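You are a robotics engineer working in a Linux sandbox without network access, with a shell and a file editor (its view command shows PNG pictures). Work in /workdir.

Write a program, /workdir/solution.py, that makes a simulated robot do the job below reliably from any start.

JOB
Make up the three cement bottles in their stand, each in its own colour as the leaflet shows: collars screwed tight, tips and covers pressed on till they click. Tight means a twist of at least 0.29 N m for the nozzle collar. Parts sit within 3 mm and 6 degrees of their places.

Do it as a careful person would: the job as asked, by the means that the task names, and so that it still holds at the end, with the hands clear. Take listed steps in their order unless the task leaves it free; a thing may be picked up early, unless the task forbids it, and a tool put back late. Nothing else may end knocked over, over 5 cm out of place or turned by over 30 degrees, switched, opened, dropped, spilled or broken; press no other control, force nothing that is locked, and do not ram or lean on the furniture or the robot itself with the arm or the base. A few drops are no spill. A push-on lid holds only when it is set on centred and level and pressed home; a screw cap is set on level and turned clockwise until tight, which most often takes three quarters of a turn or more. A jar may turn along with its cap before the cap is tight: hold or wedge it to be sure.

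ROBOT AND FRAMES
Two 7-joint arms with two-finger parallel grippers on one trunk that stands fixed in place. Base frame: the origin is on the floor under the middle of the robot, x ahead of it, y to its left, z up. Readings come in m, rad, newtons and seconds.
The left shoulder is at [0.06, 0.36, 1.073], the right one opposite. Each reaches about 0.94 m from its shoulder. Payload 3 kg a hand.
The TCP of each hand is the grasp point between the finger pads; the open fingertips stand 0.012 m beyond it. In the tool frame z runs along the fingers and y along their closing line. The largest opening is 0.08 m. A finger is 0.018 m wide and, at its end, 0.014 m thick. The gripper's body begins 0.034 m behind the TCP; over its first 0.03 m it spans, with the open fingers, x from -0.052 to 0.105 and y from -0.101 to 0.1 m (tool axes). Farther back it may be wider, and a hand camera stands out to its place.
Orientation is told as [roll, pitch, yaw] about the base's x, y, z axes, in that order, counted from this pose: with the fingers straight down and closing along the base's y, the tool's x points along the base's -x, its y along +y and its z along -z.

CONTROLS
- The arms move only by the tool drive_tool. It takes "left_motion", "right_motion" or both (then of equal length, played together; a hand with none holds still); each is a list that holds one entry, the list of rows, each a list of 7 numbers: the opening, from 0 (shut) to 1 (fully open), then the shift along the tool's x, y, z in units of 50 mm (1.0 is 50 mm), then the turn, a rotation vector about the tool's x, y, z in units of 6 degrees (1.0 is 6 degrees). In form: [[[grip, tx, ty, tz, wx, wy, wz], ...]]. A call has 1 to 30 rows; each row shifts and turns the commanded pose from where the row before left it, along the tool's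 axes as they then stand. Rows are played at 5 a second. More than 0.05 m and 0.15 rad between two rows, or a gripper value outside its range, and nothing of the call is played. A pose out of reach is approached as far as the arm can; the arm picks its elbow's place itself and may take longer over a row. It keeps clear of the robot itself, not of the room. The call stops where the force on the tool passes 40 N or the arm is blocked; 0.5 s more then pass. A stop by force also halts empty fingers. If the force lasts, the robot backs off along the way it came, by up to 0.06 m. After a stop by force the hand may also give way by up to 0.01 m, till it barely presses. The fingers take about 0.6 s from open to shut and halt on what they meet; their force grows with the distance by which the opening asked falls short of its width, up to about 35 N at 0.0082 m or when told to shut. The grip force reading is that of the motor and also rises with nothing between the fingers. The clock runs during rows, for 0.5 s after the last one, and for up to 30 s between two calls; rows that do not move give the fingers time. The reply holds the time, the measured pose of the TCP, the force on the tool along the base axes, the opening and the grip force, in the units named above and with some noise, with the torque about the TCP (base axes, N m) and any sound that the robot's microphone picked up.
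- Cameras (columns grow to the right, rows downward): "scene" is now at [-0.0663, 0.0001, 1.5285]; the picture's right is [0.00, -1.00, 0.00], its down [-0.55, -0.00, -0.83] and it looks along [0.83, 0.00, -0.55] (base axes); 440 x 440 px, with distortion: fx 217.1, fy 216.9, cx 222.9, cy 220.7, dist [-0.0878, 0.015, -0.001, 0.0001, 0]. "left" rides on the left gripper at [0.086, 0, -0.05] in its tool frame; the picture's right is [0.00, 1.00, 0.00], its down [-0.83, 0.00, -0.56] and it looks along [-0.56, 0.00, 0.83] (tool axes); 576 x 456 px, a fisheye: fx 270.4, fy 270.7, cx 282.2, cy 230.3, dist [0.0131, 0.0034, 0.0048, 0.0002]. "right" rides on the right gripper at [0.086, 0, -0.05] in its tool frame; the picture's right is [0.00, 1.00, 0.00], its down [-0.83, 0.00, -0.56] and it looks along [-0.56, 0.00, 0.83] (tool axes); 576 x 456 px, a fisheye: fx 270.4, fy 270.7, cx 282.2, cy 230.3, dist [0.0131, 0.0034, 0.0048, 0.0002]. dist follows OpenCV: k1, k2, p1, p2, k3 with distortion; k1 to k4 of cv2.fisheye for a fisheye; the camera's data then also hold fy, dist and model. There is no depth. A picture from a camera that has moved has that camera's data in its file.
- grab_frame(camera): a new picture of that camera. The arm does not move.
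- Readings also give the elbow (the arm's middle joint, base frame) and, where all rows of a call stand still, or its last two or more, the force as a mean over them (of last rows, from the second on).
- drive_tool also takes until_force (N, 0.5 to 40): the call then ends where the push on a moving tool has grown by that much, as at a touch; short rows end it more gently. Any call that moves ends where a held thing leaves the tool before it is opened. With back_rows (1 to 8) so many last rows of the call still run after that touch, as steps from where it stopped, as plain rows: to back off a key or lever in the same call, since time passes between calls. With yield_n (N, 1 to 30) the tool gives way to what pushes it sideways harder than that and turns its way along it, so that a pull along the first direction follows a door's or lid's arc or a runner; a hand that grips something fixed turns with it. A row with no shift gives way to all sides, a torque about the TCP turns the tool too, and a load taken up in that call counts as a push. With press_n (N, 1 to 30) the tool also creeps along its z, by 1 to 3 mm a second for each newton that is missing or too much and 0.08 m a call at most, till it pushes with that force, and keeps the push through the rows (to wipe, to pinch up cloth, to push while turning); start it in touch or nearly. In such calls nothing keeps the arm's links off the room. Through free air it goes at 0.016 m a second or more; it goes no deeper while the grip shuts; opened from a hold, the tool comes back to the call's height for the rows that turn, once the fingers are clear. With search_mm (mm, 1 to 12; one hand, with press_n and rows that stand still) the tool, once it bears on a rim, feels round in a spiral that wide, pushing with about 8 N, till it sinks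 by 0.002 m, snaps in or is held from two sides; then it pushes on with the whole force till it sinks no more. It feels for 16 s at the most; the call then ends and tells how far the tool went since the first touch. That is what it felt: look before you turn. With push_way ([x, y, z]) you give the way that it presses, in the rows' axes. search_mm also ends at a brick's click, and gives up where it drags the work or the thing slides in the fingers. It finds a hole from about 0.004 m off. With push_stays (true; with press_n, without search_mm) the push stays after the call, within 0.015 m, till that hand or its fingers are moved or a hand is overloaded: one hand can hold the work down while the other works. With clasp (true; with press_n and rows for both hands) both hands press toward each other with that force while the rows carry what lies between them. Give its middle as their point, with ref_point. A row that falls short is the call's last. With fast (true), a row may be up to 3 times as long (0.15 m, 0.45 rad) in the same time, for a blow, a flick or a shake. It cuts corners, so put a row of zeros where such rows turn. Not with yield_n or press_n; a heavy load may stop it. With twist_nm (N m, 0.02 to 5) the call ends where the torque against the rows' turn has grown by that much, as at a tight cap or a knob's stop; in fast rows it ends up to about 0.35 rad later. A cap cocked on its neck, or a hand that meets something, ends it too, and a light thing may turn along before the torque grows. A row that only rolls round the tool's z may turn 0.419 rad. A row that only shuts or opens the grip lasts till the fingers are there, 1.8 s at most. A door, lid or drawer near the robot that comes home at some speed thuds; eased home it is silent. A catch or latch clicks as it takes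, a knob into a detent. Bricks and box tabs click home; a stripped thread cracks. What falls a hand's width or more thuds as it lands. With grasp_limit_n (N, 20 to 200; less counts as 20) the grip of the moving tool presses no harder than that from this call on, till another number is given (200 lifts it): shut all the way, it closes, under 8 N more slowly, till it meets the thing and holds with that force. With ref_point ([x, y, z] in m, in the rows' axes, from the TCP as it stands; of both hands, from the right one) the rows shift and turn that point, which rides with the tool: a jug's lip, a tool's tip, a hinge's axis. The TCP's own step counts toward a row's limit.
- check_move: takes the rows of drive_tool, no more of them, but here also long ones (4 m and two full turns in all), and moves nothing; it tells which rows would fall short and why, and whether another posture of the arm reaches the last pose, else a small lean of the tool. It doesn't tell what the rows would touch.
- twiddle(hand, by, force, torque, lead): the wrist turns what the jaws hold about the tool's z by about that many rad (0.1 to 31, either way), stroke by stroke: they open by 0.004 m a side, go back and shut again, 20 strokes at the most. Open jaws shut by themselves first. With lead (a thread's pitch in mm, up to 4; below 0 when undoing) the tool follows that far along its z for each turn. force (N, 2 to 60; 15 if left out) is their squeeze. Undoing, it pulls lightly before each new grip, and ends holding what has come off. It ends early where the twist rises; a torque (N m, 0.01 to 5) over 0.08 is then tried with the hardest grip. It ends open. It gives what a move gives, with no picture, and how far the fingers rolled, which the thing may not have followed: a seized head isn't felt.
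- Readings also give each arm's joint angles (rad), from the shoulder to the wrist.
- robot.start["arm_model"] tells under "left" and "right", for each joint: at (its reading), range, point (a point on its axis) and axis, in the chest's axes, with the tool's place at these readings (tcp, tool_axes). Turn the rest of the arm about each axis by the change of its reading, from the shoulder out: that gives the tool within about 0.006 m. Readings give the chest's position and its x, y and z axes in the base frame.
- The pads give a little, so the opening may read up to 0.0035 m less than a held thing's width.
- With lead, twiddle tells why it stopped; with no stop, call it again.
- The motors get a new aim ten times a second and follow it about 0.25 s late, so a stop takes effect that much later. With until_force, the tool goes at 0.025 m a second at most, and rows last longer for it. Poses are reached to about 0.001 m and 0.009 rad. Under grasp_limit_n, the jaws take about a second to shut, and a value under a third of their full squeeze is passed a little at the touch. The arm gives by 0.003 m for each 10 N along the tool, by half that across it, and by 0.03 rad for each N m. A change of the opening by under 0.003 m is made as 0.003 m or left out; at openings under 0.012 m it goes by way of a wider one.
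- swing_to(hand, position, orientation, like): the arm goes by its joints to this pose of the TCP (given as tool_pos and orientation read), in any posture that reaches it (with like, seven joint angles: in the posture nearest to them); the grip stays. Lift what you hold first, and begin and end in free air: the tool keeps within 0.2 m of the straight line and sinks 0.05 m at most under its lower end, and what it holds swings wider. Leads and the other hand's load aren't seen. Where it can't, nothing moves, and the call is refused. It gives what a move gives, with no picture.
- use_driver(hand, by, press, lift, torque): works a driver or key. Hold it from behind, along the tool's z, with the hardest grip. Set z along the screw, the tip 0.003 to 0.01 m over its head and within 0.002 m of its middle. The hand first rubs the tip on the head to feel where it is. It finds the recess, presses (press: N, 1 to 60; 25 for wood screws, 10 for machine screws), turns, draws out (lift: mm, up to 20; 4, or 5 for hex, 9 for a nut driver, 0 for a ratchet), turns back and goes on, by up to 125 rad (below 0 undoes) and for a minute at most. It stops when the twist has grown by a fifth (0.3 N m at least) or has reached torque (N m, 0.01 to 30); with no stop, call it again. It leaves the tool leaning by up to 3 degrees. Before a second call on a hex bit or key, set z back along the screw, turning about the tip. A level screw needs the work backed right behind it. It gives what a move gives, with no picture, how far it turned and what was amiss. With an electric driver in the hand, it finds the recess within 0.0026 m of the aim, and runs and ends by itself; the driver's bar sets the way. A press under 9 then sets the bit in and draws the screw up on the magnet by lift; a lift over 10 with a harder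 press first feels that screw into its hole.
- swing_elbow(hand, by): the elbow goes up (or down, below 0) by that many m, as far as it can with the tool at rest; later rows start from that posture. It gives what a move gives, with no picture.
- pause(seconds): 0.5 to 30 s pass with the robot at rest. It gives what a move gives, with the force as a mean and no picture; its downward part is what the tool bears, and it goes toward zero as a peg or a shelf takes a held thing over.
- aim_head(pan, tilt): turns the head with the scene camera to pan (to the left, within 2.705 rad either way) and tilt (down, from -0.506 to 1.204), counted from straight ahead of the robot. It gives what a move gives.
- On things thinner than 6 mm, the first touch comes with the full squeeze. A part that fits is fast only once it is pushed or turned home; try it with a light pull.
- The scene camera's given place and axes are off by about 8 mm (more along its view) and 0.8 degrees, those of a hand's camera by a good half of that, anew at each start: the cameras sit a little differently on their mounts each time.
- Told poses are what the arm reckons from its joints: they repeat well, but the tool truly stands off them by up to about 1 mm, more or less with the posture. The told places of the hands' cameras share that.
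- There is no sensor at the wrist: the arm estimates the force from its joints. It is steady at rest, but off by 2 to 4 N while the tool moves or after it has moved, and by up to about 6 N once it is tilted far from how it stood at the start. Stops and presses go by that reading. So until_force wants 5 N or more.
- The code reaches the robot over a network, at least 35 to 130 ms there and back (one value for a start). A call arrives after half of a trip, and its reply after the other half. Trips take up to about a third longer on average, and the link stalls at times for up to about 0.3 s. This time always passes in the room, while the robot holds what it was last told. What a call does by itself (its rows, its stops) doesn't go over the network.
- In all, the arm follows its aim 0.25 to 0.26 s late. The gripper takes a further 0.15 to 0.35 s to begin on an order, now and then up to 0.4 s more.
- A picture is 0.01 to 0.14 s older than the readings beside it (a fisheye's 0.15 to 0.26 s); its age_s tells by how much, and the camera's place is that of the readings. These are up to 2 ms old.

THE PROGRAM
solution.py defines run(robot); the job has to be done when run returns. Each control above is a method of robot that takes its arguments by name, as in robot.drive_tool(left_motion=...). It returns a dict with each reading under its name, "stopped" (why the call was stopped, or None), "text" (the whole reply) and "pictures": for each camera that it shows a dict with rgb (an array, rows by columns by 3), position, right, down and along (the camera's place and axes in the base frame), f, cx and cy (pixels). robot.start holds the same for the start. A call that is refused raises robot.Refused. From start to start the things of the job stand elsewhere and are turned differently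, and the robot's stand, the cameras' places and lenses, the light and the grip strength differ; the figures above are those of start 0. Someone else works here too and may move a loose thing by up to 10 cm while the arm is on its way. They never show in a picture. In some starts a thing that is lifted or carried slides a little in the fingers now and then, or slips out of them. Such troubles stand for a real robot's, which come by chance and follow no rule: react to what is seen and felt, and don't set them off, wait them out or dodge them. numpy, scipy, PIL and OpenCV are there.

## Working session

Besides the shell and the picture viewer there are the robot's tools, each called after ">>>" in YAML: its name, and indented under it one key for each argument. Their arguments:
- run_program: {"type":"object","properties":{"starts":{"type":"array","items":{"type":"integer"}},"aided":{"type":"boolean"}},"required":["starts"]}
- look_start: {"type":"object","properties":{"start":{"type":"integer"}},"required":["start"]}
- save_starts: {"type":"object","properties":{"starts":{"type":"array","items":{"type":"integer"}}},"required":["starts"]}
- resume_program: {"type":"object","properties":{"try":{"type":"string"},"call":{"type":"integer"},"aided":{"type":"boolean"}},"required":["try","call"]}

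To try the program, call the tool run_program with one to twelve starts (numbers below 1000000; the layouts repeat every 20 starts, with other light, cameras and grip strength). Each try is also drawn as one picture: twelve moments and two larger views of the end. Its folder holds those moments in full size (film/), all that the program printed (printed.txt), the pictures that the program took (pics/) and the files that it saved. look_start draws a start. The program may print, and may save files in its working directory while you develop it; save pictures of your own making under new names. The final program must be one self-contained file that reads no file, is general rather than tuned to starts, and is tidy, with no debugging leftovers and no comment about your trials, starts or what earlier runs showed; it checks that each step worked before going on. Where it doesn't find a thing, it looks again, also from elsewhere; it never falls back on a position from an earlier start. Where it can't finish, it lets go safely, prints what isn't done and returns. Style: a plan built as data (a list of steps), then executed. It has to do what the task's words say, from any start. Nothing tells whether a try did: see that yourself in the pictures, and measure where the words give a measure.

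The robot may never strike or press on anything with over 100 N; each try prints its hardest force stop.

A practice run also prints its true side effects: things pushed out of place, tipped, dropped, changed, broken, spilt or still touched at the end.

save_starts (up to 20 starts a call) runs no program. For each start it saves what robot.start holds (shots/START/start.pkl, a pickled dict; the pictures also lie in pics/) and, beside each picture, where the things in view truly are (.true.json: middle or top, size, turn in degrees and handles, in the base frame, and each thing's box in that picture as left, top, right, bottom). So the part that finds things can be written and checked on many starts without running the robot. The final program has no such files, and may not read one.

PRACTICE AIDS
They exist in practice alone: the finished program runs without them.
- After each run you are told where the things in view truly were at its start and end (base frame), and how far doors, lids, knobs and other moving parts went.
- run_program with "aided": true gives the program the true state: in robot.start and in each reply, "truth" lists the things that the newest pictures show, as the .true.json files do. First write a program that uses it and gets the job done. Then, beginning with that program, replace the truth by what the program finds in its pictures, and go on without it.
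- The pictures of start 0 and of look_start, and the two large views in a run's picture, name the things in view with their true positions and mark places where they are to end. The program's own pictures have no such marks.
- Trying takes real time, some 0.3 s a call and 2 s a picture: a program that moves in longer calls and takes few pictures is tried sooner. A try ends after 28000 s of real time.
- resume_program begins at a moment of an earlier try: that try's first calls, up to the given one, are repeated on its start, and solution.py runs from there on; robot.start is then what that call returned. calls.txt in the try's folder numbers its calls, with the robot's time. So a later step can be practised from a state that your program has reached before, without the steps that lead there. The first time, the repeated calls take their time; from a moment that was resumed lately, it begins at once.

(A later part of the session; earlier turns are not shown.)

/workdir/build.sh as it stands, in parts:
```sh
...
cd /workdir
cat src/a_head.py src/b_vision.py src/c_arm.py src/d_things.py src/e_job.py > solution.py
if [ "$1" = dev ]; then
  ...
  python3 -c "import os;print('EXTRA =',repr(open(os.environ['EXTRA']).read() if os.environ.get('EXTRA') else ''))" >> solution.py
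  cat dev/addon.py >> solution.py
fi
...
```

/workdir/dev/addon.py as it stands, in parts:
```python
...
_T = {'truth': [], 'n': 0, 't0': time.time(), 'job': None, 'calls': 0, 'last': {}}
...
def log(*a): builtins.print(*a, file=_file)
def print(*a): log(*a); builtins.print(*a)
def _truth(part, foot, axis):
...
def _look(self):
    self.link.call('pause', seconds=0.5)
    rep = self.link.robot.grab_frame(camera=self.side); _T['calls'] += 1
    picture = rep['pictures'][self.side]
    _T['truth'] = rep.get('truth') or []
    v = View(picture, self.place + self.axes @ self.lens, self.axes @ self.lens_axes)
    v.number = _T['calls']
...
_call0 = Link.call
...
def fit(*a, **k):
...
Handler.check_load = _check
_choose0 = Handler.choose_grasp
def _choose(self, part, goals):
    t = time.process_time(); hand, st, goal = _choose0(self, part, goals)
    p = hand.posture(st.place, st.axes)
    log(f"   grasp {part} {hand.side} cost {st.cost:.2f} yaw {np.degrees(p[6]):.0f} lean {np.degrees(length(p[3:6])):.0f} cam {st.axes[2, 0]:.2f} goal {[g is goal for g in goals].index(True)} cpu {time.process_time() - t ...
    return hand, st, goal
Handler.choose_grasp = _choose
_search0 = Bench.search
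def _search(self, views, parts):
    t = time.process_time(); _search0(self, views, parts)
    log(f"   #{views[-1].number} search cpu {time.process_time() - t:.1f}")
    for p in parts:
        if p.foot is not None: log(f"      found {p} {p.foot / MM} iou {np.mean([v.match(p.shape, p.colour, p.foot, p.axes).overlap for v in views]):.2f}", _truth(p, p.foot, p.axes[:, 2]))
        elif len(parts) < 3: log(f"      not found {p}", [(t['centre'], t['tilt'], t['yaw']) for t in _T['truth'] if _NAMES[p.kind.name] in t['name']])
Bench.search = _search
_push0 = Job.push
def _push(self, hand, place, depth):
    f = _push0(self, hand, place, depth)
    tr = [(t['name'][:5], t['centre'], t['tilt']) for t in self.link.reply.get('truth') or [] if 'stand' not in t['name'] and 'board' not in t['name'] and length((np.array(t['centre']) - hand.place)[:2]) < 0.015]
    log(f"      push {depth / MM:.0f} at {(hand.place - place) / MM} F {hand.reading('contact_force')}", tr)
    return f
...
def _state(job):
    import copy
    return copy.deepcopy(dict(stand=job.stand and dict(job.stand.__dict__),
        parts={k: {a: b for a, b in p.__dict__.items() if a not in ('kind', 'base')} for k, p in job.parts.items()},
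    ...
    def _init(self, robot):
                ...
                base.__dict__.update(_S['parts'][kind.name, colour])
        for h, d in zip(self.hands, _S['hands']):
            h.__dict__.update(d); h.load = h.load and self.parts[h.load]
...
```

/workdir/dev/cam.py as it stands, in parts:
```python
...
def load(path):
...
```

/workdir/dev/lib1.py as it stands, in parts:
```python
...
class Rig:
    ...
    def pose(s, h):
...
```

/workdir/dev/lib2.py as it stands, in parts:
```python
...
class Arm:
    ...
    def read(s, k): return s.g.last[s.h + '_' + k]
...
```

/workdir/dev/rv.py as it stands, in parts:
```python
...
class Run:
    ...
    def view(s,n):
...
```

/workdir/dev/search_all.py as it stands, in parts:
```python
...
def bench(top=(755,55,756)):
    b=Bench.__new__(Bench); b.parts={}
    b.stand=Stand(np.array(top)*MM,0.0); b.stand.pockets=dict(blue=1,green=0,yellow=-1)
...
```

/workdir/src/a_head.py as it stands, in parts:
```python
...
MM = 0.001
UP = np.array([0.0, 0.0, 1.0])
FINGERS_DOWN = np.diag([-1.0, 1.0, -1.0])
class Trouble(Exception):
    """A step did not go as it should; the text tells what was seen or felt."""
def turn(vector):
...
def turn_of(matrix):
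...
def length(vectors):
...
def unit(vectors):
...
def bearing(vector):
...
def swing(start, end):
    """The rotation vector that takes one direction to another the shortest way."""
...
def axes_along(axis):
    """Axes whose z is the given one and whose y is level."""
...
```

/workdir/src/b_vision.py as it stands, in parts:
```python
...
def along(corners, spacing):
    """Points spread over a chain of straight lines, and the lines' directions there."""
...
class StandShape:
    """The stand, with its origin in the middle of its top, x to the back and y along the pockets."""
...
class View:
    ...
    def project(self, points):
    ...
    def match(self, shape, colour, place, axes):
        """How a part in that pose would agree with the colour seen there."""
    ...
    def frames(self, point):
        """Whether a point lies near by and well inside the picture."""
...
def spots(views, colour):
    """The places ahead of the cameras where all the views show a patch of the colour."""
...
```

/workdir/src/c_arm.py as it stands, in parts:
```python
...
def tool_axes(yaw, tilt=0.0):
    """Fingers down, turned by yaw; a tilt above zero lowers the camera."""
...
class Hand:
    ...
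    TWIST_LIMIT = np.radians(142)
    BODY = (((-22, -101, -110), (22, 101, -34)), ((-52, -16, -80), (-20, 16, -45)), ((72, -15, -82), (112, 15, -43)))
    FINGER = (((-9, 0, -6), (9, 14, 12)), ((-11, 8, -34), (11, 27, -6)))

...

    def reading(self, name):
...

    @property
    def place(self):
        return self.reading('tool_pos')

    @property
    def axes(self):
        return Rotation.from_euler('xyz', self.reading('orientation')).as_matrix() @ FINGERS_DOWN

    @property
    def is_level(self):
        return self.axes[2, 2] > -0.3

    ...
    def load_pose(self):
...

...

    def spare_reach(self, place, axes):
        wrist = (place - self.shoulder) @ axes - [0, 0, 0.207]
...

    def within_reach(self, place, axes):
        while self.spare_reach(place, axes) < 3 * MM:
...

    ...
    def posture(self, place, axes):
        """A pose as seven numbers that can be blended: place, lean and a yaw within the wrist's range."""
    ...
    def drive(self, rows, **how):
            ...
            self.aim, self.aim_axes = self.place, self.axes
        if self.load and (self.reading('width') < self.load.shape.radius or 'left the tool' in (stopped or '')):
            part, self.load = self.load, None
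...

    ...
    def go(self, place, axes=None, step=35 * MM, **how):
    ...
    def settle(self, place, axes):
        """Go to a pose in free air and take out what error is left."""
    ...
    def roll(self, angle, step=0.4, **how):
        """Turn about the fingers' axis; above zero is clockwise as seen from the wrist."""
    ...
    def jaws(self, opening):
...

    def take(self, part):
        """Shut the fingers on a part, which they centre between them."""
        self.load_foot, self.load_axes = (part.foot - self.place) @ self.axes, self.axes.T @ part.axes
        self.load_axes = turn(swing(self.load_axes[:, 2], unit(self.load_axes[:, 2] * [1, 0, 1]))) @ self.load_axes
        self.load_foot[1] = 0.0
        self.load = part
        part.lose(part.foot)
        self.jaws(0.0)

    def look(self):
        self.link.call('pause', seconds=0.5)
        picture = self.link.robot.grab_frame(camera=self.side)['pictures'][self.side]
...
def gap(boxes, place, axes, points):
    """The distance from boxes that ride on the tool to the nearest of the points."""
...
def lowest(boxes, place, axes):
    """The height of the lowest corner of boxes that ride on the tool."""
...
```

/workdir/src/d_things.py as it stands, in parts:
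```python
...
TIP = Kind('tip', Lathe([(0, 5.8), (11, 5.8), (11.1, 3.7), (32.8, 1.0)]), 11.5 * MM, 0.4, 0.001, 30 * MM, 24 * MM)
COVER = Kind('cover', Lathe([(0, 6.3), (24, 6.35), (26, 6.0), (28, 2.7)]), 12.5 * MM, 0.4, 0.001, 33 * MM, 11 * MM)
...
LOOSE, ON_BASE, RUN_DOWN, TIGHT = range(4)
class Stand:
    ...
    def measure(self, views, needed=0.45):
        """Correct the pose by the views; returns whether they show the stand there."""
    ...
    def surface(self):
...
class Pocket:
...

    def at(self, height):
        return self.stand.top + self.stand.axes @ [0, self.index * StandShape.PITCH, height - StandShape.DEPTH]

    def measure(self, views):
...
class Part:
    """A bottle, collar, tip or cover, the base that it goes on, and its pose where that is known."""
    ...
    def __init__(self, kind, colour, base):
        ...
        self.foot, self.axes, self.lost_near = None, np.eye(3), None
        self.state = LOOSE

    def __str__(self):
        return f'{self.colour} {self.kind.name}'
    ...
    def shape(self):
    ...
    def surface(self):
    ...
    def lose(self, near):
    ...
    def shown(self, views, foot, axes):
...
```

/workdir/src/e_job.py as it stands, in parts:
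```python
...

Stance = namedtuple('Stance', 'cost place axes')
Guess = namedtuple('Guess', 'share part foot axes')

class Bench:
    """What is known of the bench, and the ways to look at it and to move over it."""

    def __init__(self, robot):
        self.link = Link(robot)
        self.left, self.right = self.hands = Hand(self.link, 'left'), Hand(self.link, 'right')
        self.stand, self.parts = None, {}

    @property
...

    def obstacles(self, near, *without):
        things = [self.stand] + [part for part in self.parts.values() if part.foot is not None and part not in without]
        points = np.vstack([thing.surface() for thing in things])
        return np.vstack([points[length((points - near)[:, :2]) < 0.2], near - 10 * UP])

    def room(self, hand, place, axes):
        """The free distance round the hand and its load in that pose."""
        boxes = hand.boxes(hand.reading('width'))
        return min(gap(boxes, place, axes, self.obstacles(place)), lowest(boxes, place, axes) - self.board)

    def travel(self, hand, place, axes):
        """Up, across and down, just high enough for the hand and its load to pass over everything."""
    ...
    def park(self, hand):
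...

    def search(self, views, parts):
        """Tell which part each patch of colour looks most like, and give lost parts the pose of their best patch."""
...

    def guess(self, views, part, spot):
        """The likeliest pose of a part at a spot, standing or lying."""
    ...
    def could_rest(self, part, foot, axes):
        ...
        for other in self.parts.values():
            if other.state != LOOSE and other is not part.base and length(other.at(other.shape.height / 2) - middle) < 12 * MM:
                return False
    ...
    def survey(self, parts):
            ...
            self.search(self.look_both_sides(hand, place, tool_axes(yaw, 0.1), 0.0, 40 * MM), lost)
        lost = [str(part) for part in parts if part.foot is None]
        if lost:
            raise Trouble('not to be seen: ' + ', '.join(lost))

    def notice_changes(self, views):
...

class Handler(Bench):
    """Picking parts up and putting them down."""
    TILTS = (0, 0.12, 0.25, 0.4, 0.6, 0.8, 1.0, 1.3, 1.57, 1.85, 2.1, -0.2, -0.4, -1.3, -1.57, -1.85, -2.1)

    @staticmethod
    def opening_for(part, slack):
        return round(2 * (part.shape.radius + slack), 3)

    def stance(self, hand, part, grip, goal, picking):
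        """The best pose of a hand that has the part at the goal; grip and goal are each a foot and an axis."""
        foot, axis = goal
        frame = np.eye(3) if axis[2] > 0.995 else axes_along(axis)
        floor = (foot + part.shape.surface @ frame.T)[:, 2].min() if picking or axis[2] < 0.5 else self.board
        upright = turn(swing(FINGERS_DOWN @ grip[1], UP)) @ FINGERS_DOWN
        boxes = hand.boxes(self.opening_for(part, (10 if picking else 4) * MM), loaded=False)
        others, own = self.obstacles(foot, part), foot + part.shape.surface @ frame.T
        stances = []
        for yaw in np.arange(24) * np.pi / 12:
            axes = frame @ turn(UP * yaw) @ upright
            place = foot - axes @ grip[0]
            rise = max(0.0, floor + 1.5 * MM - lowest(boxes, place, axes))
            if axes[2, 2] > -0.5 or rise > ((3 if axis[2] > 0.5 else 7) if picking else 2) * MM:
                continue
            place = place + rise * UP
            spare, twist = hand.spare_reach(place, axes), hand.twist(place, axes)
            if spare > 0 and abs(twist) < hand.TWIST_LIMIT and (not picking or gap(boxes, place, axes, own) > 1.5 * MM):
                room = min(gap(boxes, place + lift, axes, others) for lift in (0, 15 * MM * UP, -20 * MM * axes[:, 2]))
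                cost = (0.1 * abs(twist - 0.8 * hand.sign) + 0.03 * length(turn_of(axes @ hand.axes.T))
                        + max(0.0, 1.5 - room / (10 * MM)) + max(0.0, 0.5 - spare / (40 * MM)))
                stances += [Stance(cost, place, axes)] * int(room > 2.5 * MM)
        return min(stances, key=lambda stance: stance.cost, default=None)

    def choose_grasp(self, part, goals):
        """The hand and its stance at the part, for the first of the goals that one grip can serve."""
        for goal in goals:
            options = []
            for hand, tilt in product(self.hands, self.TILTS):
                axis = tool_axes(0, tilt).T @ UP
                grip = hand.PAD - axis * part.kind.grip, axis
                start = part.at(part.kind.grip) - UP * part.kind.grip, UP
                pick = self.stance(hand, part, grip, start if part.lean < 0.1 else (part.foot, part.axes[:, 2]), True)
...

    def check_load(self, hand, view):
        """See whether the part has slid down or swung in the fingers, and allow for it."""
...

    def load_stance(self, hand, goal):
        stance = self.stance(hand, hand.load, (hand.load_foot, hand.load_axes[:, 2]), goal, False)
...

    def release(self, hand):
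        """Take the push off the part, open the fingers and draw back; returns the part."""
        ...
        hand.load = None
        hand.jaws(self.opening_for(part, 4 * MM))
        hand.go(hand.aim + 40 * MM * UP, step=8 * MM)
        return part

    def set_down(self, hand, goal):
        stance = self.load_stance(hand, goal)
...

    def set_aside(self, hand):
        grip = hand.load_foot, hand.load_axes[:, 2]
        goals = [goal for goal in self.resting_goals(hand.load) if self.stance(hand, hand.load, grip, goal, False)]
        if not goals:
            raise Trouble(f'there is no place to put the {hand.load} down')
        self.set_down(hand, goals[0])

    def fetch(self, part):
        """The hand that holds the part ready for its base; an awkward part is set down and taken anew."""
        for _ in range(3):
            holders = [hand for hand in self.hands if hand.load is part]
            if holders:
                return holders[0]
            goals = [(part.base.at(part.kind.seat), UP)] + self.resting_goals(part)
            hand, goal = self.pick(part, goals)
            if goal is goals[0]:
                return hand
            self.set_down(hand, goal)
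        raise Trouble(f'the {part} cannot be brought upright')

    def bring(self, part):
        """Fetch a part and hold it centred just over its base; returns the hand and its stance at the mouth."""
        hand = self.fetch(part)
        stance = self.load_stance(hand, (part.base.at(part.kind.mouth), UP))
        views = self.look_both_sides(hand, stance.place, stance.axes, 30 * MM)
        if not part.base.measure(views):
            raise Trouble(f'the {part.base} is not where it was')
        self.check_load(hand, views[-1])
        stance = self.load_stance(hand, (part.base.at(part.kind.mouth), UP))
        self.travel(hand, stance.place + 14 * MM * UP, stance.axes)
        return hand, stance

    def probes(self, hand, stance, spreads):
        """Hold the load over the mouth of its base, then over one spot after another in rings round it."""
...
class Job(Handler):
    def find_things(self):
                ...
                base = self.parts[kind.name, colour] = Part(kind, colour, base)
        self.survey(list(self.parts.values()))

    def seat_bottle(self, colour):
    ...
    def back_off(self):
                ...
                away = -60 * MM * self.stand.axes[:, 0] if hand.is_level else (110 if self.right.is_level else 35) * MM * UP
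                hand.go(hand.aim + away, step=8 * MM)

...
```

```bash
cd /workdir; grep -h "LEAN\|^leans" runs/031_*/log.txt | sed 's/array//g' | cut -c1-250; grep -A8 "drop cover blue" runs/031_start22/log.txt | head -14 | cut -c1-200;  grep -A6 "drop cover blue" runs/031_start21/log.txt | head -8 | cut -c1-200
```

```text
LEAN right 200 -0.8 err (([ 1.3, -0.1,  0.6]), ([-0.1, -0.2, -0.2])) tcp z 15.0 model low 0.1 F [ 0.3 -2.2 -0.8] q [0.65, 0.93, -0.07, 1.57, -2.3, 0.2, -0.61]
LEAN right 30 0.6 err (([-0.9, -0.1,  0.4]), ([0.5, 0. , 0.2])) tcp z 15.4 model low -12.2 F [-3.1 -3.   0. ] q [0.2, 0.99, 0.37, 1.62, -1.8, 0.2, 1.54]
leans: the right hand was stopped: stopped in row 16 (right hand): the arm was blocked (forearm on something outside); the commanded pose is now the measured one
LEAN left -150 -0.93 err (([0.1, 0.1, 0.7]), ([-0.1, -0. ,  0.1])) tcp z 14.5 model low -0.0 F [-0.8  0.5  3.5] q [0.78, 0.84, -0.17, 1.82, -1.48, 0.73, -0.64]
LEAN left -180 -0.93 err (([-0.5,  0.3,  0.3]), ([ 0.1, -0.3,  0.2])) tcp z 14.5 model low -0.6 F [-1.1 -0.7  2.2] q [0.7, 0.8, -0.17, 1.88, -2.26, 0.5, -0.35]
LEAN left -30 0.55 err (([-0.3,  0.3,  0.6]), ([ 0.1, -0.1, -0.3])) tcp z 15.6 model low -6.1 F [-1.9 -0.2  1.4] q [0.02, 0.9, 0.36, 1.78, -1.96, 0.1, 1.57]
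LEAN right 30 0.6 err (([-0.1, -0.4, -0. ]), ([ 0.1, -0.1, -0. ])) tcp z 15.4 model low -12.4 F [ 2.6  0.  -0.4] q [0.78, 0.94, -0.2, 1.84, -0.25, -0.23, 0.45]
LEAN right 0 0.5 err (([0.3, 0.6, 0.3]), ([-0.1, -0.1,  0.1])) tcp z 15.2 model low -0.7 F [ 0.8 -3.  -0.5] q [1.09, 0.98, -0.46, 1.77, 0.01, 0.11, 0.87]
LEAN right 120 -0.93 err (([ 0. , -0.2, -0.1]), ([ 0.2, -0.1,  0.1])) tcp z 14.7 model low 0.1 F [ 3.7 -1.1 -0.3] q [1.02, 1.25, -0.31, 1.08, -0.59, 1.26, -0.92]
LEAN left -30 0.55 err (([ 0.8, -0.1,  1. ]), ([-0.1,  0. ,  0.3])) tcp z 14.8 model low -7.7 F [-2.6  0.3  0.8] q [0.44, 0.83, 0.06, 2.06, 0.06, -0.31, -0.12]
LEAN left -150 -1.05 err (([0.4, 0.5, 0.3]), ([-0.1,  0. , -0.1])) tcp z 17.3 model low -5.6 F [-1.   0.2  1.7] q [1.54, 1.29, -0.97, 1.91, -0.51, 0.28, -1.0]
LEAN right 0 0.5 err (([-1.7,  1.3,  0.8]), ([0.2, 0.1, 0.1])) tcp z 15.3 model low -0.6 F [0.3 1.9 0.7] q [0.72, 0.9, -0.14, 1.7, -0.91, 0.24, 1.52]
LEAN right 180 -0.93 err (([0.1, 0.4, 0.5]), ([0.1, 0.1, 0. ])) tcp z 15.3 model low 0.6 F [0.4 1.3 1. ] q [0.61, 0.91, 0.09, 1.68, -1.99, 0.62, -0.69]
LEAN right 200 -0.8 err (([-0.8,  0. , -0.3]), ([ 0.1, -0.1, -0. ])) tcp z 15.5 model low 0.6 F [1.1 1.  2.7] q [0.46, 0.92, 0.14, 1.62, -2.28, 0.29, -0.78]
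LEAN left -180 -0.93 err (([-0.8, -2. ,  0.8]), ([-0.3, -0. , -0. ])) tcp z 14.7 model low -0.4 F [-1.9 -0.3 -0.5] q [0.48, 0.78, 0.06, 1.9, -2.28, 0.6, -0.46]
LEAN left -150 -1.05 err (([ 0. , -0.2,  0.3]), ([-0. , -0.1,  0.1])) tcp z 14.1 model low -8.3 F [-1.1 -0.1  1.3] q [0.77, 0.87, -0.12, 1.81, -1.58, 0.87, -0.55]
LEAN left -180 -0.93 err (([0.4, 0. , 0.4]), ([ 0.2, -0.6,  0.2])) tcp z 14.0 model low -0.8 F [-2.   0.7  2.4] q [0.64, 0.79, -0.11, 1.88, -2.26, 0.52, -0.38]
LEAN right 200 -0.8 err (([ 1.6,  0.7, -0.5]), ([ 0.1, -0.2, -0.1])) tcp z 14.6 model low -0.2 F [-1.1  1.6 -0.5] q [0.64, 0.92, -0.05, 1.58, -2.31, 0.21, -0.61]
LEAN right 0 0.5 err (([0.4, 0.5, 0.2]), ([ 0. ,  0.1, -0.1])) tcp z 15.1 model low -0.5 F [-0.4  0.   1. ] q [0.72, 0.9, -0.13, 1.69, -0.92, 0.25, 1.52]
LEAN right 120 -0.93 err (([ 0.8, -0.6,  0.2]), ([ 0.3, -0. , -0.1])) tcp z 14.7 model low 0.1 F [-1.7 -0.6  0.6] q [0.78, 1.22, 0.09, 1.07, -0.98, 1.39, -0.8]
LEAN right 150 -0.93 err (([ 0.2,  0.6, -0.5]), ([-0.2, -0.1, -0.1])) tcp z 14.7 model low 0.1 F [-1.2  0.8  1.3] q [0.76, 0.99, 0.03, 1.52, -1.37, 0.93, -0.79]
LEAN right 180 -0.93 err (([-0.1, -0.2,  0.4]), ([ 0.2, -0.2, -0.1])) tcp z 14.4 model low -0.4 F [ 0.2 -1.4  3.1] q [0.62, 0.91, 0.07, 1.68, -2.0, 0.61, -0.68]
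LEAN right 200 -0.8 err (([-0.1, -0.6, -0.5]), ([ 0.1, -0.2, -0.4])) tcp z 14.9 model low 0.0 F [ 0.3 -1.5 -0.4] q [0.48, 0.92, 0.12, 1.61, -2.28, 0.28, -0.77]
LEAN left -150 -1.05 err (([-1.4, -0.7,  1.6]), ([-0.3,  0. ,  0.1])) tcp z 18.1 model low -4.8 F [ 0.3 -0.6 -1.3] q [0.59, 0.86, 0.09, 1.82, -1.69, 0.99, -0.56]
== #90 t=125 real 197 cpu 13: drop cover blue
   grasp blue cover right cost 0.09 yaw 45 lean 23 cam -0.39 goal 0 cpu 0.4
   #95 drive_tool stopped in row 5 (right hand): the force on the tool passed its limit at 40 N (the reading ['stops so far: 1, the hardest at 40 N']
drop cover blue: the right hand was stopped: stopped in row 5 (right hand): the force on the tool passed its limit at 40 N (the readings are from after the stop); the commanded pose is now the measure
== #95 t=138 real 213 cpu 13: back off
== #96 t=140 real 215 cpu 13: drop cover green
   grasp green cover right cost 0.15 yaw -45 lean 23 cam -0.39 goal 0 cpu 0.6
   #103 green cover ok [ 680.6 -236.   735.6] moved 2.9 m 0.95 sh 0.96 err [ 0.7 -1.  -0.4] tilt 0.3/0 yaw -90.0
   grasp green cover right cost 0.10 yaw -45 lean 23 cam -0.39 goal 0 cpu 0.5
   #118 load False d [-0.2  0.1 -0.4] rot [-0.2 -0.   0.1] m 0.59 sh 0.92 w 12.4 | prior err [ 1.  -1.1 -0.4] tilt 0.3/0 yaw -90.0 | fit err [ 1.1 -1.1  0.1] tilt 0.5/0 yaw -90.0
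DROP green cover from 45
== #120 t=166 real 258 cpu 15: drop tip yellow
== #80 t=119 real 187 cpu 15: drop cover blue
   grasp blue cover right cost 0.05 yaw 15 lean 23 cam -0.39 goal 0 cpu 0.5
   #87 blue cover ok [ 679.5 -285.1  735.9] moved 2.3 m 0.89 sh 0.99 err [-0.5 -0.  -0.1] tilt 0.2/0 yaw -90.0
   grasp blue cover right cost 0.01 yaw 15 lean 23 cam -0.39 goal 0 cpu 0.4
   #96 drive_tool stopped in row 7 (right hand): the force on the tool changed by as much as was asked; the  []
drop cover blue: the hand met something on its way to the blue cover
== #96 t=137 real 217 cpu 16: back off
== #97 t=138 real 219 cpu 16: drop cover yellow
```

```bash
cd /workdir; cat > /tmp/v.py <<'E'
exec(open('/workdir/dev/rv.py').read())
ims=[]
for name in ('031_start24','031_start22'):
    r=Run(name); ns=sorted(r.log)
    for n in (ns[-12],ns[-6]):
        v=r.view(n); c=v.project(np.array([0.71,-0.235,0.735])).astype(int)
        im=np.array(Image.open(r.files[n]))[...,:3]
        x0=np.clip(c[0]-150,0,276); y0=np.clip(c[1]-115,0,226)
        ims.append(cv2.resize(im[y0:y0+230,x0:x0+300],None,fx=2.2,fy=2.2,interpolation=cv2.INTER_CUBIC))
Image.fromarray(np.vstack([np.hstack(ims[:2]),np.hstack(ims[2:])])).save('/tmp/m.png')
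E
python3 /tmp/v.py
```

```text
(no output)
```

View /tmp/m.png

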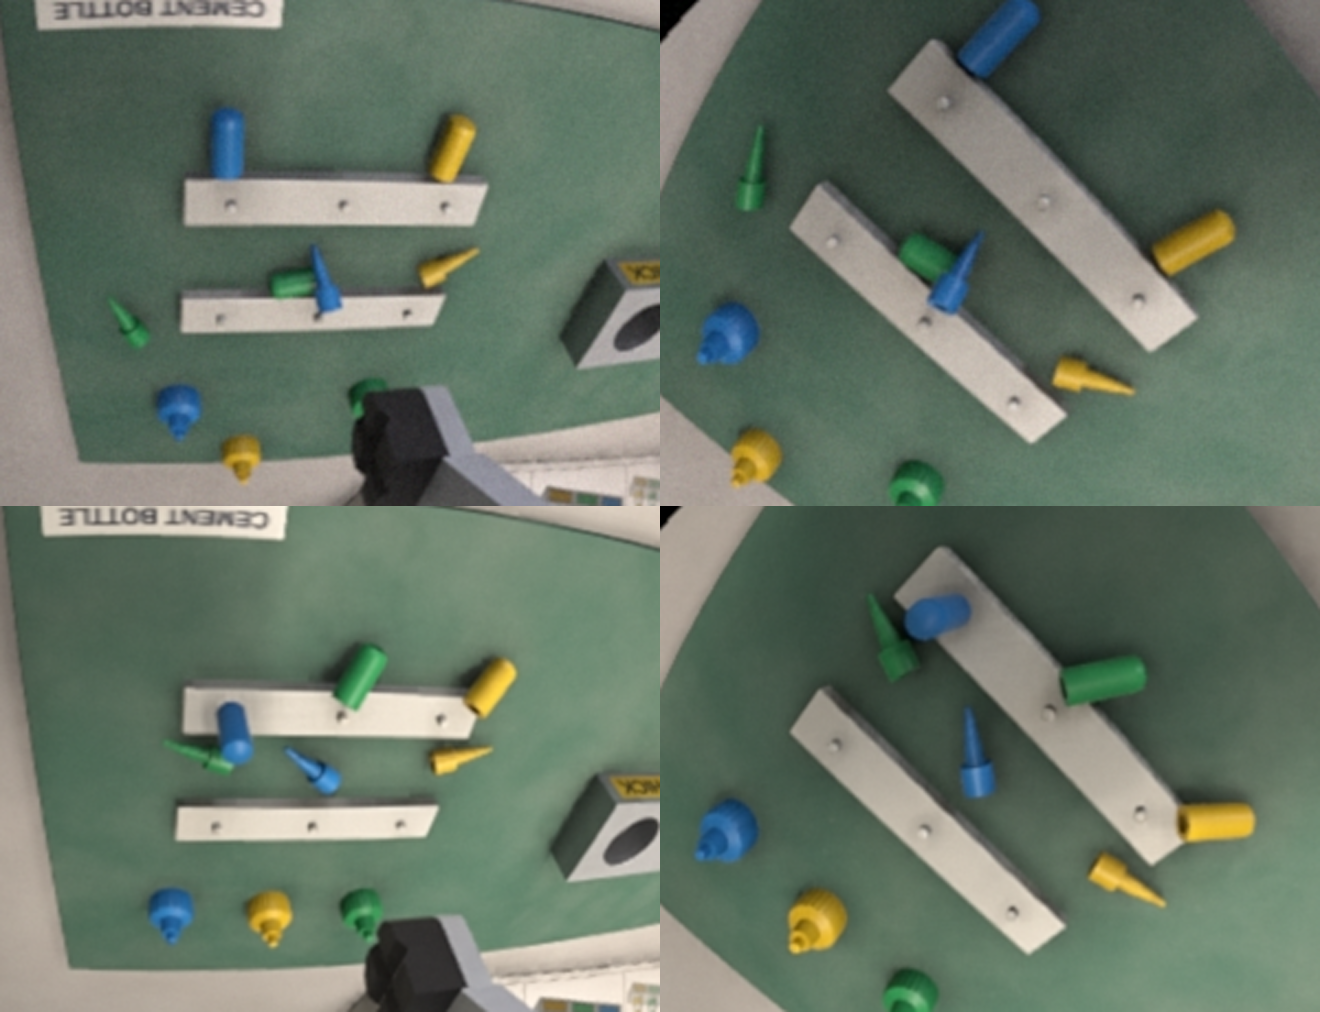

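```bash
cd /workdir; cat > dev/x_short.py <<'E'
def _run0(robot):
    job = Job(robot); h = job.left
    def show(w):
        r = job.link.reply
        print(w, 'aim-place', (h.aim - h.place) / MM, 'spin', np.degrees(turn_of(h.aim_axes @ h.axes.T)), [l[:300] for l in r['text'].split('\n') if not l.startswith(('left', 'right', 'chest', 'head', 'time_s')) and l.strip()], [k for k in r if not k.startswith(('left', 'right'))])
    p = np.array([0.75, 0.2, 0.95]); h.go(p, FINGERS_DOWN); show('start')
    h.go(p + [0.13, 0, 0], step=10 * MM); show('out')
    h.go(p, step=20 * MM); show('back')
    h.aim, h.aim_axes = h.place, h.axes
    p = np.array([0.7, 0.2, 0.95]); h.go(p, FINGERS_DOWN); show('start')
    h.roll(-2.4); show('rolled')
    h.roll(2.4); show('back')
E
EXTRA=dev/x_short.py ./build.sh dev ""
```

```text
1346 solution.py
```

>>> run_program:
  starts: [0]

```text
start 0: the program ran to its end; ended at 13 s after 6 calls; force stops 0; side effects: none; picture: runs/032_start0/film.png
truly, at the start (base frame, m): blue-banded bottle middle [0.72, 0.385, 0.766], turned -90.0 degrees; green-banded bottle middle [0.81, 0.33, 0.766], turned -90.0 degrees; yellow-banded bottle middle [0.81, 0.435, 0.766], turned -90.0 degrees; nozzle collar middle [0.83, -0.305, 0.743], turned -90.0 degrees; dispensing tip middle [0.75, -0.235, 0.752], turned -90.0 degrees; tip cover middle [0.68, -0.285, 0.75], turned -90.0 degrees; nozzle collar middle [0.83, -0.185, 0.743], turned -90.0 degrees; dispensing tip middle [0.75, -0.285, 0.752], turned -90.0 degrees; tip cover middle [0.68, -0.235, 0.75], turned -90.0 degrees; nozzle collar middle [0.83, -0.245, 0.743], turned -90.0 degrees; dispensing tip middle [0.75, -0.185, 0.752], turned -90.0 degrees; tip cover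 middle [0.68, -0.185, 0.75], turned -90.0 degrees; bottle stand middle [0.755, 0.055, 0.742], turned -90.0 degrees; cement bottle board middle [0.75, 0.055, 0.73], turned -90.0 degrees
truly, at the end (base frame, m): blue-banded bottle middle [0.72, 0.385, 0.766], turned -90.0 degrees; green-banded bottle middle [0.81, 0.33, 0.766], turned -90.0 degrees; yellow-banded bottle middle [0.81, 0.435, 0.766], turned -90.0 degrees; nozzle collar middle [0.83, -0.305, 0.743], turned -90.0 degrees; dispensing tip middle [0.75, -0.235, 0.752], turned -90.0 degrees; tip cover middle [0.68, -0.285, 0.75], turned -90.0 degrees; nozzle collar middle [0.83, -0.185, 0.743], turned -90.0 degrees; dispensing tip middle [0.75, -0.285, 0.752], turned -90.0 degrees; tip cover middle [0.68, -0.235, 0.75], turned -90.0 degrees; nozzle collar middle [0.83, -0.245, 0.743], turned -90.0 degrees; dispensing tip middle [0.75, -0.185, 0.752], turned -90.0 degrees; tip cover middle [0.68, -0.185, 0.75], turned -90.0 degrees; bottle stand middle [0.755, 0.055, 0.742], turned -90.0 degrees; cement bottle board middle [0.75, 0.055, 0.73], turned -90.0 degrees; leaflet middle [1.051, 0.056, 0.853], turned -87.0 degrees
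start aim-place [ 0.6 -0.  -1. ] spin [ 0.  -0.1  0. ] [] ['stopped', 'text', 'time_s', 'chest position', 'chest axes', 'head pan, tilt', 'pictures']
out aim-place [33.4 -0.2  0.2] spin [0.  0.1 0. ] [] ['stopped', 'text', 'time_s', 'chest position', 'chest axes', 'head pan, tilt', 'pictures']
back aim-place [33.6 -0.1  0.1] spin [0.  0.1 0. ] [] ['stopped', 'text', 'time_s', 'chest position', 'chest axes', 'head pan, tilt', 'pictures']
start aim-place [ 0.6 -0.4  0.4] spin [0. 0. 0.] [] ['stopped', 'text', 'time_s', 'chest position', 'chest axes', 'head pan, tilt', 'pictures']
rolled aim-place [ 0.2 -1.3  0.5] spin [-0.2 -0.1  0.1] [] ['stopped', 'text', 'time_s', 'chest position', 'chest axes', 'head pan, tilt', 'pictures']
back aim-place [-0.1 -0.3  0.4] spin [-0.  -0.3  0. ] [] ['stopped', 'text', 'time_s', 'chest position', 'chest axes', 'head pan, tilt', 'pictures']
```

```bash
cd /workdir; cp -r src /tmp/src_ctx6_a; python3 - <<'E'
def sub(path, old, new):
    s=open(path).read(); assert s.count(old)==1, (path, old[:60], s.count(old)); open(path,'w').write(s.replace(old,new))
def between(path, a, b, new):
    s=open(path).read(); assert s.count(a)==1 and s.count(b)>=1, (a,b); i=s.index(a); j=s.index(b,i); open(path,'w').write(s[:i]+new+s[j:])
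C,D,J='src/c_arm.py','src/d_things.py','src/e_job.py'
sub(C,"""    BODY = (((-22, -101, -110), (22, 101, -34)), ((-52, -16, -80), (-20, 16, -45)), ((72, -15, -82), (112, 15, -43)))
""","""    UPPER_ARM, FOREARM = 0.326, 0.392
    BODY = (((-22, -101, -110), (22, 101, -34)), ((-52, -16, -80), (-20, 16, -45)), ((72, -15, -82), (112, 15, -43)),
            ((-50, -50, -260), (50, 50, -110)))
""")
between(C,"    def spare_reach(self","    def within_reach",'''    def wrist(self, place, axes):
        """Where the end of the forearm lies from the shoulder in that pose."""
        flange = place - self.shoulder - 0.207 * axes[:, 2]
        return flange - 0.088 * unit(flange - (flange @ axes[:, 2]) * axes[:, 2])

    def spare_reach(self, place, axes):
        return self.UPPER_ARM + self.FOREARM - length(self.wrist(place, axes))

    def wrist_bend(self, place, axes):
        """How far the fingers point below the line of the forearm; near zero the wrist flips and the elbow drops."""
        wrist = self.wrist(place, axes)
        far = length(wrist)
        cosine = (far ** 2 + self.FOREARM ** 2 - self.UPPER_ARM ** 2) / (2 * far * self.FOREARM)
        slope = np.arccos(min(cosine, 1.0)) - np.arcsin(wrist[2] / far) + 0.21
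        return -np.arcsin(axes[:, 2] @ (np.sin(slope) * unit(wrist * [1, 1, 0]) + np.cos(slope) * UP))

    def strain(self, place, axes):
        """How awkward a pose is for the arm to take from where it is; endless if it cannot."""
        spare, twist, bend = self.spare_reach(place, axes), self.twist(place, axes), self.wrist_bend(place, axes)
        if spare < 0 or abs(twist) > self.TWIST_LIMIT or bend < 0.15:
            return np.inf
        return (0.1 * abs(twist - 0.8 * self.sign) + 0.03 * length(turn_of(axes @ self.axes.T))
                + max(0.0, 0.5 - spare / (40 * MM)) + max(0.0, 0.4 - bend))

''')
between(C,"    def take(self","    def look(self",'''    def take(self, part):
        """Shut the fingers on a part; they centre it and, unless it lies end to end between them, square it up."""
        foot, axes = (part.foot - self.place) @ self.axes, self.axes.T @ part.axes
        if abs(axes[1, 2]) < 0.8:
            axes = turn(swing(axes[:, 2], unit(axes[:, 2] * [1, 0, 1]))) @ axes
        foot[1] = -axes[1, 2] * part.shape.height / 2
        self.load, self.load_foot, self.load_axes = part, foot, axes
        part.lose(part.foot)
        self.jaws(0.0)

''')
sub(C,"self.reading('width') < self.load.shape.radius or","self.reading('width') < 2 * MM or")

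sub(D,"""        self.state = LOOSE

    def __str__""","""        self.state, self.tried = LOOSE, []

    def __str__""")
sub(D,'''    def at(self, height):
        return self.foot + self.axes[:, 2] * height
''','''    @property
    def stands(self):
        return self.lean < 0.15

    @property
    def middle(self):
        return self.at(self.shape.height / 2)

    def at(self, height):
        return self.foot + self.axes[:, 2] * height
''')
s=open(D).read()
s+='''
    def examine(self, views):
        """Like measure, for a part that has fallen over: either end may be its top, and either may lie higher."""
        fits = []
        for sense, slope in product((1, -1), (0.0, 0.3, -0.3)):
            axes = axes_along(unit(sense * unit(self.axes[:, 2] * [1, 1, 0]) + slope * UP))
            foot = self.middle - axes[:, 2] * self.shape.height / 2
            foot, axes, matched = fit(views, [self.shape], self.colour, foot, axes, [5 * MM] * 3 + [0.2] * 3)
            overlap = np.mean([view.match(self.shape, self.colour, foot, axes).overlap for view in views])
            fits.append((matched + overlap, foot, axes))
        score, foot, axes = max(fits, key=lambda found: found[0])
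        if score > 1.0:
            self.foot, self.axes = foot, axes
        return score > 1.0
'''
open(D,'w').write(s)

sub(J,"Stance = namedtuple('Stance', 'cost place axes')\n","Stance = namedtuple('Stance', 'cost hand place axes opening')\n")
sub(J,'''move over it."""

    def __init__''','''move over it."""
    RACK = np.r_[np.mgrid[-74:74:38j, -12:12:7j, 8:8:1j].reshape(3, -1).T, [(x, 0, 14) for x in (-50, 0, 50)]] * MM

    def __init__''')
sub(J,"        self.stand, self.parts = None, {}\n","        self.stand, self.parts, self.racks, self.resting_places = None, {}, [], []\n")
sub(J,"np.vstack([thing.surface() for thing in things])","np.vstack([thing.surface() for thing in things] + self.racks)")
between(J,"    def search(self","    def guess(self",'''    def follow_stand(self):
        """Find the stand anew, and move what is built up in it along."""
        for hand in self.hands:
            self.park(hand)
        stand, found = self.stand, self.find_stand()
        spin = found.axes @ stand.axes.T
        for part in self.parts.values():
            if part.state != LOOSE:
                part.foot, part.axes = found.top + spin @ (part.foot - stand.top), spin @ part.axes
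        stand.top, stand.axes = found.top, found.axes

    def note_rack(self, kind):
        """Note the rack with three pegs under a row of parts."""
        feet = np.array([part.foot for part in self.parts.values() if part.kind is kind and part.foot is not None])
        if len(feet) == 3:
            row = np.linalg.svd(feet - feet.mean(0))[2][0]
            self.racks.append(np.r_[feet.mean(0)[:2], self.board] + self.RACK @ turn(UP * bearing(row)).T)

    def search(self, views, parts):
        """Tell which part each patch of colour looks most like, and give lost parts the pose of their best patch."""
        built = [part for part in self.parts.values() if part.state != LOOSE]
        for colour in {part.colour for part in parts}:
            rivals = [part for part in self.parts.values() if part.colour == colour and part.state == LOOSE]
            places = [spot for spot in spots(views, colour) if -10 * MM < spot[2] - self.board < 0.14
                      and all(length(part.surface() - spot).min() > 6 * MM for part in built)]
            guesses = [max((self.guess(views, part, spot) for part in rivals), key=lambda guess: guess.share) for spot in places]
            for share, part, foot, axes in sorted(guesses, key=lambda guess: -guess.share):
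                if share > 0.56 and part in parts and part.foot is None:
                    part.foot, part.axes = foot, axes
        for part in parts:
            if part.foot is None and part.base in built:
                seat = part.base.at(part.kind.seat)
                if all(view.frames(seat) for view in views) and part.shown(views, seat, np.eye(3)) > 0.8:
                    part.foot, part.axes = seat, np.eye(3)

''')
sub(J,"length(other.at(other.shape.height / 2) - middle)","length(other.middle - middle)")
sub(J,'''        lost = [str(part) for part in parts if part.foot is None]
        if lost:
            raise Trouble('not to be seen: ' + ', '.join(lost))
''','')
between(J,"class Handler(Bench):","    def check_load",'''class Handler(Bench):
    """Picking parts up and putting them down."""
    YAWS = np.arange(24) * np.pi / 12
    TILTS, LYING_TILTS = (0, 0.12, 0.25, 0.4, 0.6, -0.2, -0.4), (1.08, 1.16)
    STEEPEST, SLANT = 0.93, 0.25

    @staticmethod
    def opening_for(part, slack):
        return round(2 * (part.shape.radius + slack), 3)

    @staticmethod
    def best(stances):
        return min((stance for stance in stances if stance and stance.cost < np.inf), key=lambda stance: stance.cost, default=None)

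    def stance(self, hand, part, grip, goal, picking):
        """The best pose of a hand that has the part at the goal; grip and goal are each a foot and an axis."""
        foot, axis = goal
        frame = axes_along(axis) if axis[2] < 1 else np.eye(3)
        own = foot + part.shape.surface @ frame.T
        floor = own[:, 2].min() if picking else self.board
        lean = swing(FINGERS_DOWN @ grip[1], UP)
        if not picking and foot[2] < floor + 2 * MM:
            lean = lean - unit(lean) * np.clip(length(lean) - self.STEEPEST, 0, self.SLANT)
        opening = self.opening_for(part, (10 if picking else 4) * MM)
        boxes, others = hand.boxes(opening, loaded=False), self.obstacles(foot, floor + 4 * MM, part)
        stances = []
        for yaw in self.YAWS:
            axes = frame @ turn(UP * yaw) @ turn(lean) @ FINGERS_DOWN
            place = foot - axes @ grip[0]
            rise = max(0.0, floor + 1.2 * MM - lowest(boxes, place, axes))
            place = place + rise * UP
            if (length(swing(axes[:, 2], -UP)) < self.STEEPEST + 0.01 and rise < (3 if axis[2] > 0.5 else 7.5) * MM
                    and hand.strain(place, axes) < np.inf and (not picking or gap(boxes, place, axes, own) > 1.5 * MM)):
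                room = min(gap(boxes, place + lift, axes, others) for lift in (0, 15 * MM * UP, -20 * MM * axes[:, 2]))
                if room > (2.5 if axis[2] > 0.5 else 6) * MM:
                    cost = hand.strain(place, axes) + max(0.0, 1.5 - room / (10 * MM))
                    stances.append(Stance(cost, hand, place, axes, opening))
        return self.best(stances)

    def stance_for(self, part, foot):
        """The best stance for taking a part with a grip that can then set it upright with its foot there."""
        height = part.kind.grip if part.stands else max(part.kind.grip, 14.5 * MM)
        start = (part.at(height) - UP * height, UP) if part.stands else (part.foot, part.axes[:, 2])
        stances = []
        for hand, tilt in product(self.hands, self.TILTS if part.stands else self.LYING_TILTS):
            axis = tool_axes(0, tilt).T @ UP
            pick = self.stance(hand, part, (hand.PAD - axis * height, axis), start, True)
            put = pick and self.stance(hand, part, ((start[0] - pick.place) @ pick.axes, axis), (foot, UP), False)
            if put:
                stances.append(pick._replace(cost=pick.cost + put.cost + 2 * abs(tilt - part.kind.tilt)))
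        return self.best(stances)

    def stance_above(self, part):
        """The stance with the most room for taking a part with the fingers straight down, however it lies."""
        own, stances = part.surface(), []
        for hand, yaw, shift in product(self.hands, self.YAWS, np.arange(-8, 9, 2) * MM):
            axes = tool_axes(yaw)
            place = part.at(part.kind.grip - 2 * MM) + shift * axes[:, 0]
            local = (own - place) @ axes
            ends = local[:, 1].min(), local[:, 1].max()
            opening = round(ends[1] - ends[0] + 7 * MM, 3)
            place = place + np.mean(ends) * axes[:, 1]
            place[2] = max(place[2] + 12 * MM - min(0.75 * part.shape.radius, 10 * MM), own[:, 2].max() - 30 * MM)
            if opening <= hand.OPEN and hand.strain(place, axes) < np.inf:
                boxes = np.concatenate([hand.boxes(width) for width in (0, opening / 2, opening)])
                room = gap(boxes, place, axes, self.obstacles(place, place[2] - 12 * MM, part))
                askew = abs(part.axes[:, 2] @ axes[:, 1])
                cost = (hand.strain(place, axes) + max(0.0, 3 - room / (1.5 * MM)) + abs(shift) / (12 * MM)
                        + askew * (0.5 + 2 * np.sqrt(1 - min(askew, 1) ** 2))
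                        + sum(abs(way @ axes[:, 1]) > 0.95 for way in part.tried))
                stances += [Stance(cost, hand, place, axes, opening)] * int(room > 0.5 * MM)
        return self.best(stances)

    def choose_grasp(self, part):
        """A stance for taking a part: to its base if that can be, else to stand it up, else to get it into the clear."""
        stance = part.stands and self.stance_for(part, part.base.at(part.kind.seat))
        if not stance and not part.tried:
            stance = self.stance_for(part, self.resting_place(part))
        stance = stance or self.stance_above(part)
        if not stance:
            part.lose(part.foot)
            raise Trouble(f'no hand can get at the {part}')
        return stance

    def resting_place(self, part):
        """The clearest place in front of the stand."""
        def merit(place):
            return min(0.07, length(self.obstacles(place, self.board, part) - place).min()) - 0.05 * length(place - self.stand.top)
        return max(self.resting_places, key=merit)

    def look_at_loose(self, part):
        """Take a close look at a loose part; returns the hand that did, if the part is about where it was expected."""
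        expected = part.middle
        if part.stands:
            stance = self.choose_grasp(part)
        else:
            place = expected + 12 * MM * UP
            poses = [tool_axes(bearing(part.axes[:, 2]) + side) for side in (-np.pi / 2, np.pi / 2)]
            stance = self.best(Stance(hand.strain(hand.within_reach(place, axes), axes) + length(place - hand.shoulder),
                                      hand, place, axes, hand.OPEN) for hand, axes in product(self.hands, poses))
        self.make_way_for(stance.hand)
        stance.hand.jaws(stance.opening)
        views = self.look_both_sides(stance.hand, stance.place, stance.axes)
        if not (part.measure(views, needed=0.5) if part.stands else part.examine(views)):
            part.lose(expected)
            self.search(views, [part])
            return None
        self.notice_changes(views)
        return stance.hand if length(part.middle - expected) < 15 * MM else None

    def pick(self, part):
        """Find a part, take it and lift it; returns the hand."""
        for _ in range(4):
            self.survey([part])
            if part.foot is None:
                raise Trouble(f'the {part} is nowhere to be seen')
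            witness = self.look_at_loose(part)
            stance = witness and self.choose_grasp(part)
            if stance and (stance.hand is witness or not part.stands):
                self.grasp(part, stance)
                return stance.hand
        raise Trouble(f'the {part} is not where it was seen')

    def grasp(self, part, stance):
        _, hand, place, axes, opening = stance
        self.make_way_for(hand)
        hand.jaws(opening)
        self.travel(hand, place - 45 * MM * axes[:, 2], axes)
        hand.settle(place - 35 * MM * axes[:, 2], axes)
        if part.shown([hand.look()], part.foot, part.axes) < 0.35:
            raise Trouble(f'the {part} is not under the open fingers')
        part.tried.append(axes[:, 1])
        if not hand.go(place + 1 * MM * UP, axes, 4 * MM, until_force=8) or hand.place[2] - place[2] > 3.5 * MM:
            raise Trouble(f'the hand met something on its way to the {part}')
        hand.settle(place, axes)
        hand.take(part)
        hand.go(hand.aim + 30 * MM * UP, step=6 * MM)
        part.tried.clear()

''')
between(J,"    def load_stance(self","    def release(self",'''    def load_stance(self, hand, foot):
        """The best stance for setting the hand's load upright with its foot there, if there is one."""
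        return self.stance(hand, hand.load, (hand.load_foot, hand.load_axes[:, 2]), (foot, UP), False)

    def lying_stance(self, hand, spot):
        """The best stance for laying the hand's load on a spot with its top toward the robot, ready to be stood up."""
        stances = []
        for axes in map(tool_axes, self.YAWS):
            axis = axes @ hand.load_axes[:, 2]
            place = spot - axes @ hand.load_foot - axis * hand.load.shape.height / 2
            boxes = hand.boxes(hand.reading('width') + 8 * MM)
            place[2] += self.board + 1 * MM - lowest(boxes, place, axes)
            room = gap(boxes, place, axes, self.obstacles(place, self.board))
            cost = hand.strain(place, axes) + max(0.0, 3 - room / (5 * MM)) + 2 * axis @ self.stand.axes[:, 0]
            stances.append(Stance(cost, hand, place, axes, None))
        return self.best(stances)

''')
sub(J,"hand.jaws(self.opening_for(part, 4 * MM))\n        hand.go(hand.aim + 40 * MM * UP, step=8 * MM)\n",
      "hand.jaws(min(hand.OPEN, round(float(hand.reading('width')) + 9 * MM, 3)))\n        hand.go(hand.aim + 40 * MM * UP, step=8 * MM)\n")
between(J,"    def set_down(self","    def probes(self",'''    def set_aside(self, hand):
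        """Put the hand's load down in the clear, upright if the grip allows it."""
        spot = self.resting_place(hand.load)
        stance = self.load_stance(hand, spot) or self.lying_stance(hand, spot)
        if not stance:
            raise Trouble(f'there is no place to put the {hand.load} down')
        self.travel(hand, stance.place + 20 * MM * UP, stance.axes)
        hand.go(stance.place - 4 * MM * UP, step=2 * MM, until_force=6)
        part = self.release(hand)
        part.lose(part.foot)

    def stance_at_mouth(self, hand):
        return self.load_stance(hand, hand.load.base.at(hand.load.kind.mouth))

    def bring(self, part):
        """Fetch a part and hold it centred over its base; one that is awkwardly held is set down and taken anew."""
        for _ in range(5):
            hand = next((hand for hand in self.hands if hand.load is part), None) or self.pick(part)
            stance = self.stance_at_mouth(hand)
            if stance:
                views = self.look_both_sides(hand, stance.place, stance.axes, 30 * MM)
                if not part.base.measure(views):
                    self.follow_stand()
                    raise Trouble(f'the {part.base} was not where it was expected')
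                self.check_load(hand, views[-1])
                stance = self.stance_at_mouth(hand)
            if stance:
                self.travel(hand, stance.place + 14 * MM * UP, stance.axes)
                return hand, stance
            self.set_aside(hand)
        raise Trouble(f'the {part} cannot be brought upright')

''')
between(J,"    def obstacles(self","    def room(self",'''    def obstacles(self, near, above, *without):
        """Points on the things near a place that stand above some height."""
        things = [self.stand] + [part for part in self.parts.values() if part.foot is not None and part not in without]
        points = np.vstack([thing.surface() for thing in things] + self.racks)
        return np.vstack([points[(length((points - near)[:, :2]) < 0.22) & (points[:, 2] > above)], near - 10 * UP])

''')
sub(J,"self.obstacles(place)), lowest","self.obstacles(place, self.board)), lowest")
sub(J,'''        self.survey(list(self.parts.values()))
''','''        self.resting_places = [self.stand.top + self.stand.axes @ [-0.12, y, -StandShape.HEIGHT] for y in np.arange(-4, 6) * 0.03]
        self.survey(list(self.parts.values()))
        self.note_rack(TIP)
        self.note_rack(COVER)
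''')
sub(J,"hand.go(hand.aim + away, step=8 * MM)","hand.go(hand.place + away, step=8 * MM)")

A='dev/addon.py'
between(A,"_choose0 = ","_search0 = ",'''_choose0 = Handler.choose_grasp
def _choose(self, part):
    t = time.process_time(); st = _choose0(self, part); hand = st.hand
    p = hand.posture(st.place, st.axes)
    log(f"   grasp {part} {hand.side} cost {st.cost:.2f} yaw {np.degrees(p[6]):.0f} lean {np.degrees(length(p[3:6])):.0f} cam {st.axes[2, 0]:.2f} bend {hand.wrist_bend(st.place, st.axes):.2f} open {st.opening / MM:.0f} askew {abs(part.axes[:, 2] @ st.axes[:, 1]):.2f} cpu {time.process_time() - t:.1f}")
    return st
Handler.choose_grasp = _choose
_examine0 = Part.examine
def _examine(self, views):
    ok = _examine0(self, views)
    log(f"   #{views[-1].number} examine {self} {ok} {self.middle / MM} dir {np.degrees(bearing(self.axes[:, 2])):.0f}", _truth(self, self.foot, self.axes[:, 2]))
    return ok
Part.examine = _examine
_release0 = Handler.release
def _release(self, hand):
    p = hand.posture(hand.place, hand.axes)
    log(f"   #{_T['calls']} release {hand.load} at {hand.place / MM} yaw {np.degrees(p[6]):.0f} lean {np.degrees(length(p[3:6])):.0f} w {hand.reading('width') / MM:.1f} bend {hand.wrist_bend(hand.place, hand.axes):.2f} q {np.round(hand.reading('joint angles'), 1).tolist()}", _truth(hand.load, hand.load_pose[0], hand.load_pose[1][:, 2]))
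    return _release0(self, hand)
Handler.release = _release
''')
sub(A,"""    _T['calls'] += 1
    rep = _call0(self, control, **a)
""","""    _T['calls'] += 1
    rep = _call0(self, control, **a)
    _T['truth'] = rep.get('truth') or _T['truth']
""")
sub(A,"""log(f"      push {depth / MM:.0f} at {(hand.place - place) / MM} F {hand.reading('contact_force')}", tr)""","""log(f"      push {depth / MM:.0f} at {(hand.place - place) / MM} F {hand.reading('contact_force')}", [(a, b[:2], c) for a, b, c in tr[-2:]])""")
sub(A,"return copy.deepcopy(dict(stand=","return copy.deepcopy(dict(racks=job.racks, rest=job.resting_places, stand=")
sub(A,"        for h, d in zip(self.hands, _S['hands']):","        self.racks, self.resting_places = _S['racks'], _S['rest']\n        for h, d in zip(self.hands, _S['hands']):")
sub('dev/search_all.py',"b.parts={}","b.parts={}; b.racks=[]")
E
./build.sh final
cat > /tmp/t.py <<'E'
exec(open('/workdir/dev/search_all.py').read().split("if __name__")[0])
class FL: pass
st=pickle.load(open(glob.glob('/workdir/shots/0/start.pkl')[0],'rb'))
class Rb: start=st
j=Job(Rb)
for side,yaw,tilt,obs in [('right',0,.5,.15),('right',120,-.93,.9),('right',150,-.93,.19),('left',-150,-.93,.07),('left',-30,.55,-.3),('right',180,-.93,-.25),('right',30,.6,-.22)]:
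    h=getattr(j,side); print(side,yaw,tilt,obs,round(h.wrist_bend(np.array([.63,.055,.743]),tool_axes(np.radians(yaw),tilt)),2))
print(j.left.wrist_bend(j.left.place,j.left.axes))
E
python3 /tmp/t.py
```

```text
1335 solution.py
right 0 0.5 0.15 0.07
right 120 -0.93 0.9 0.66
right 150 -0.93 0.19 0.14
left -150 -0.93 0.07 -0.08
left -30 0.55 -0.3 -0.3
right 180 -0.93 -0.25 -0.38
right 30 0.6 -0.22 -0.23
1.0386253712797184
```

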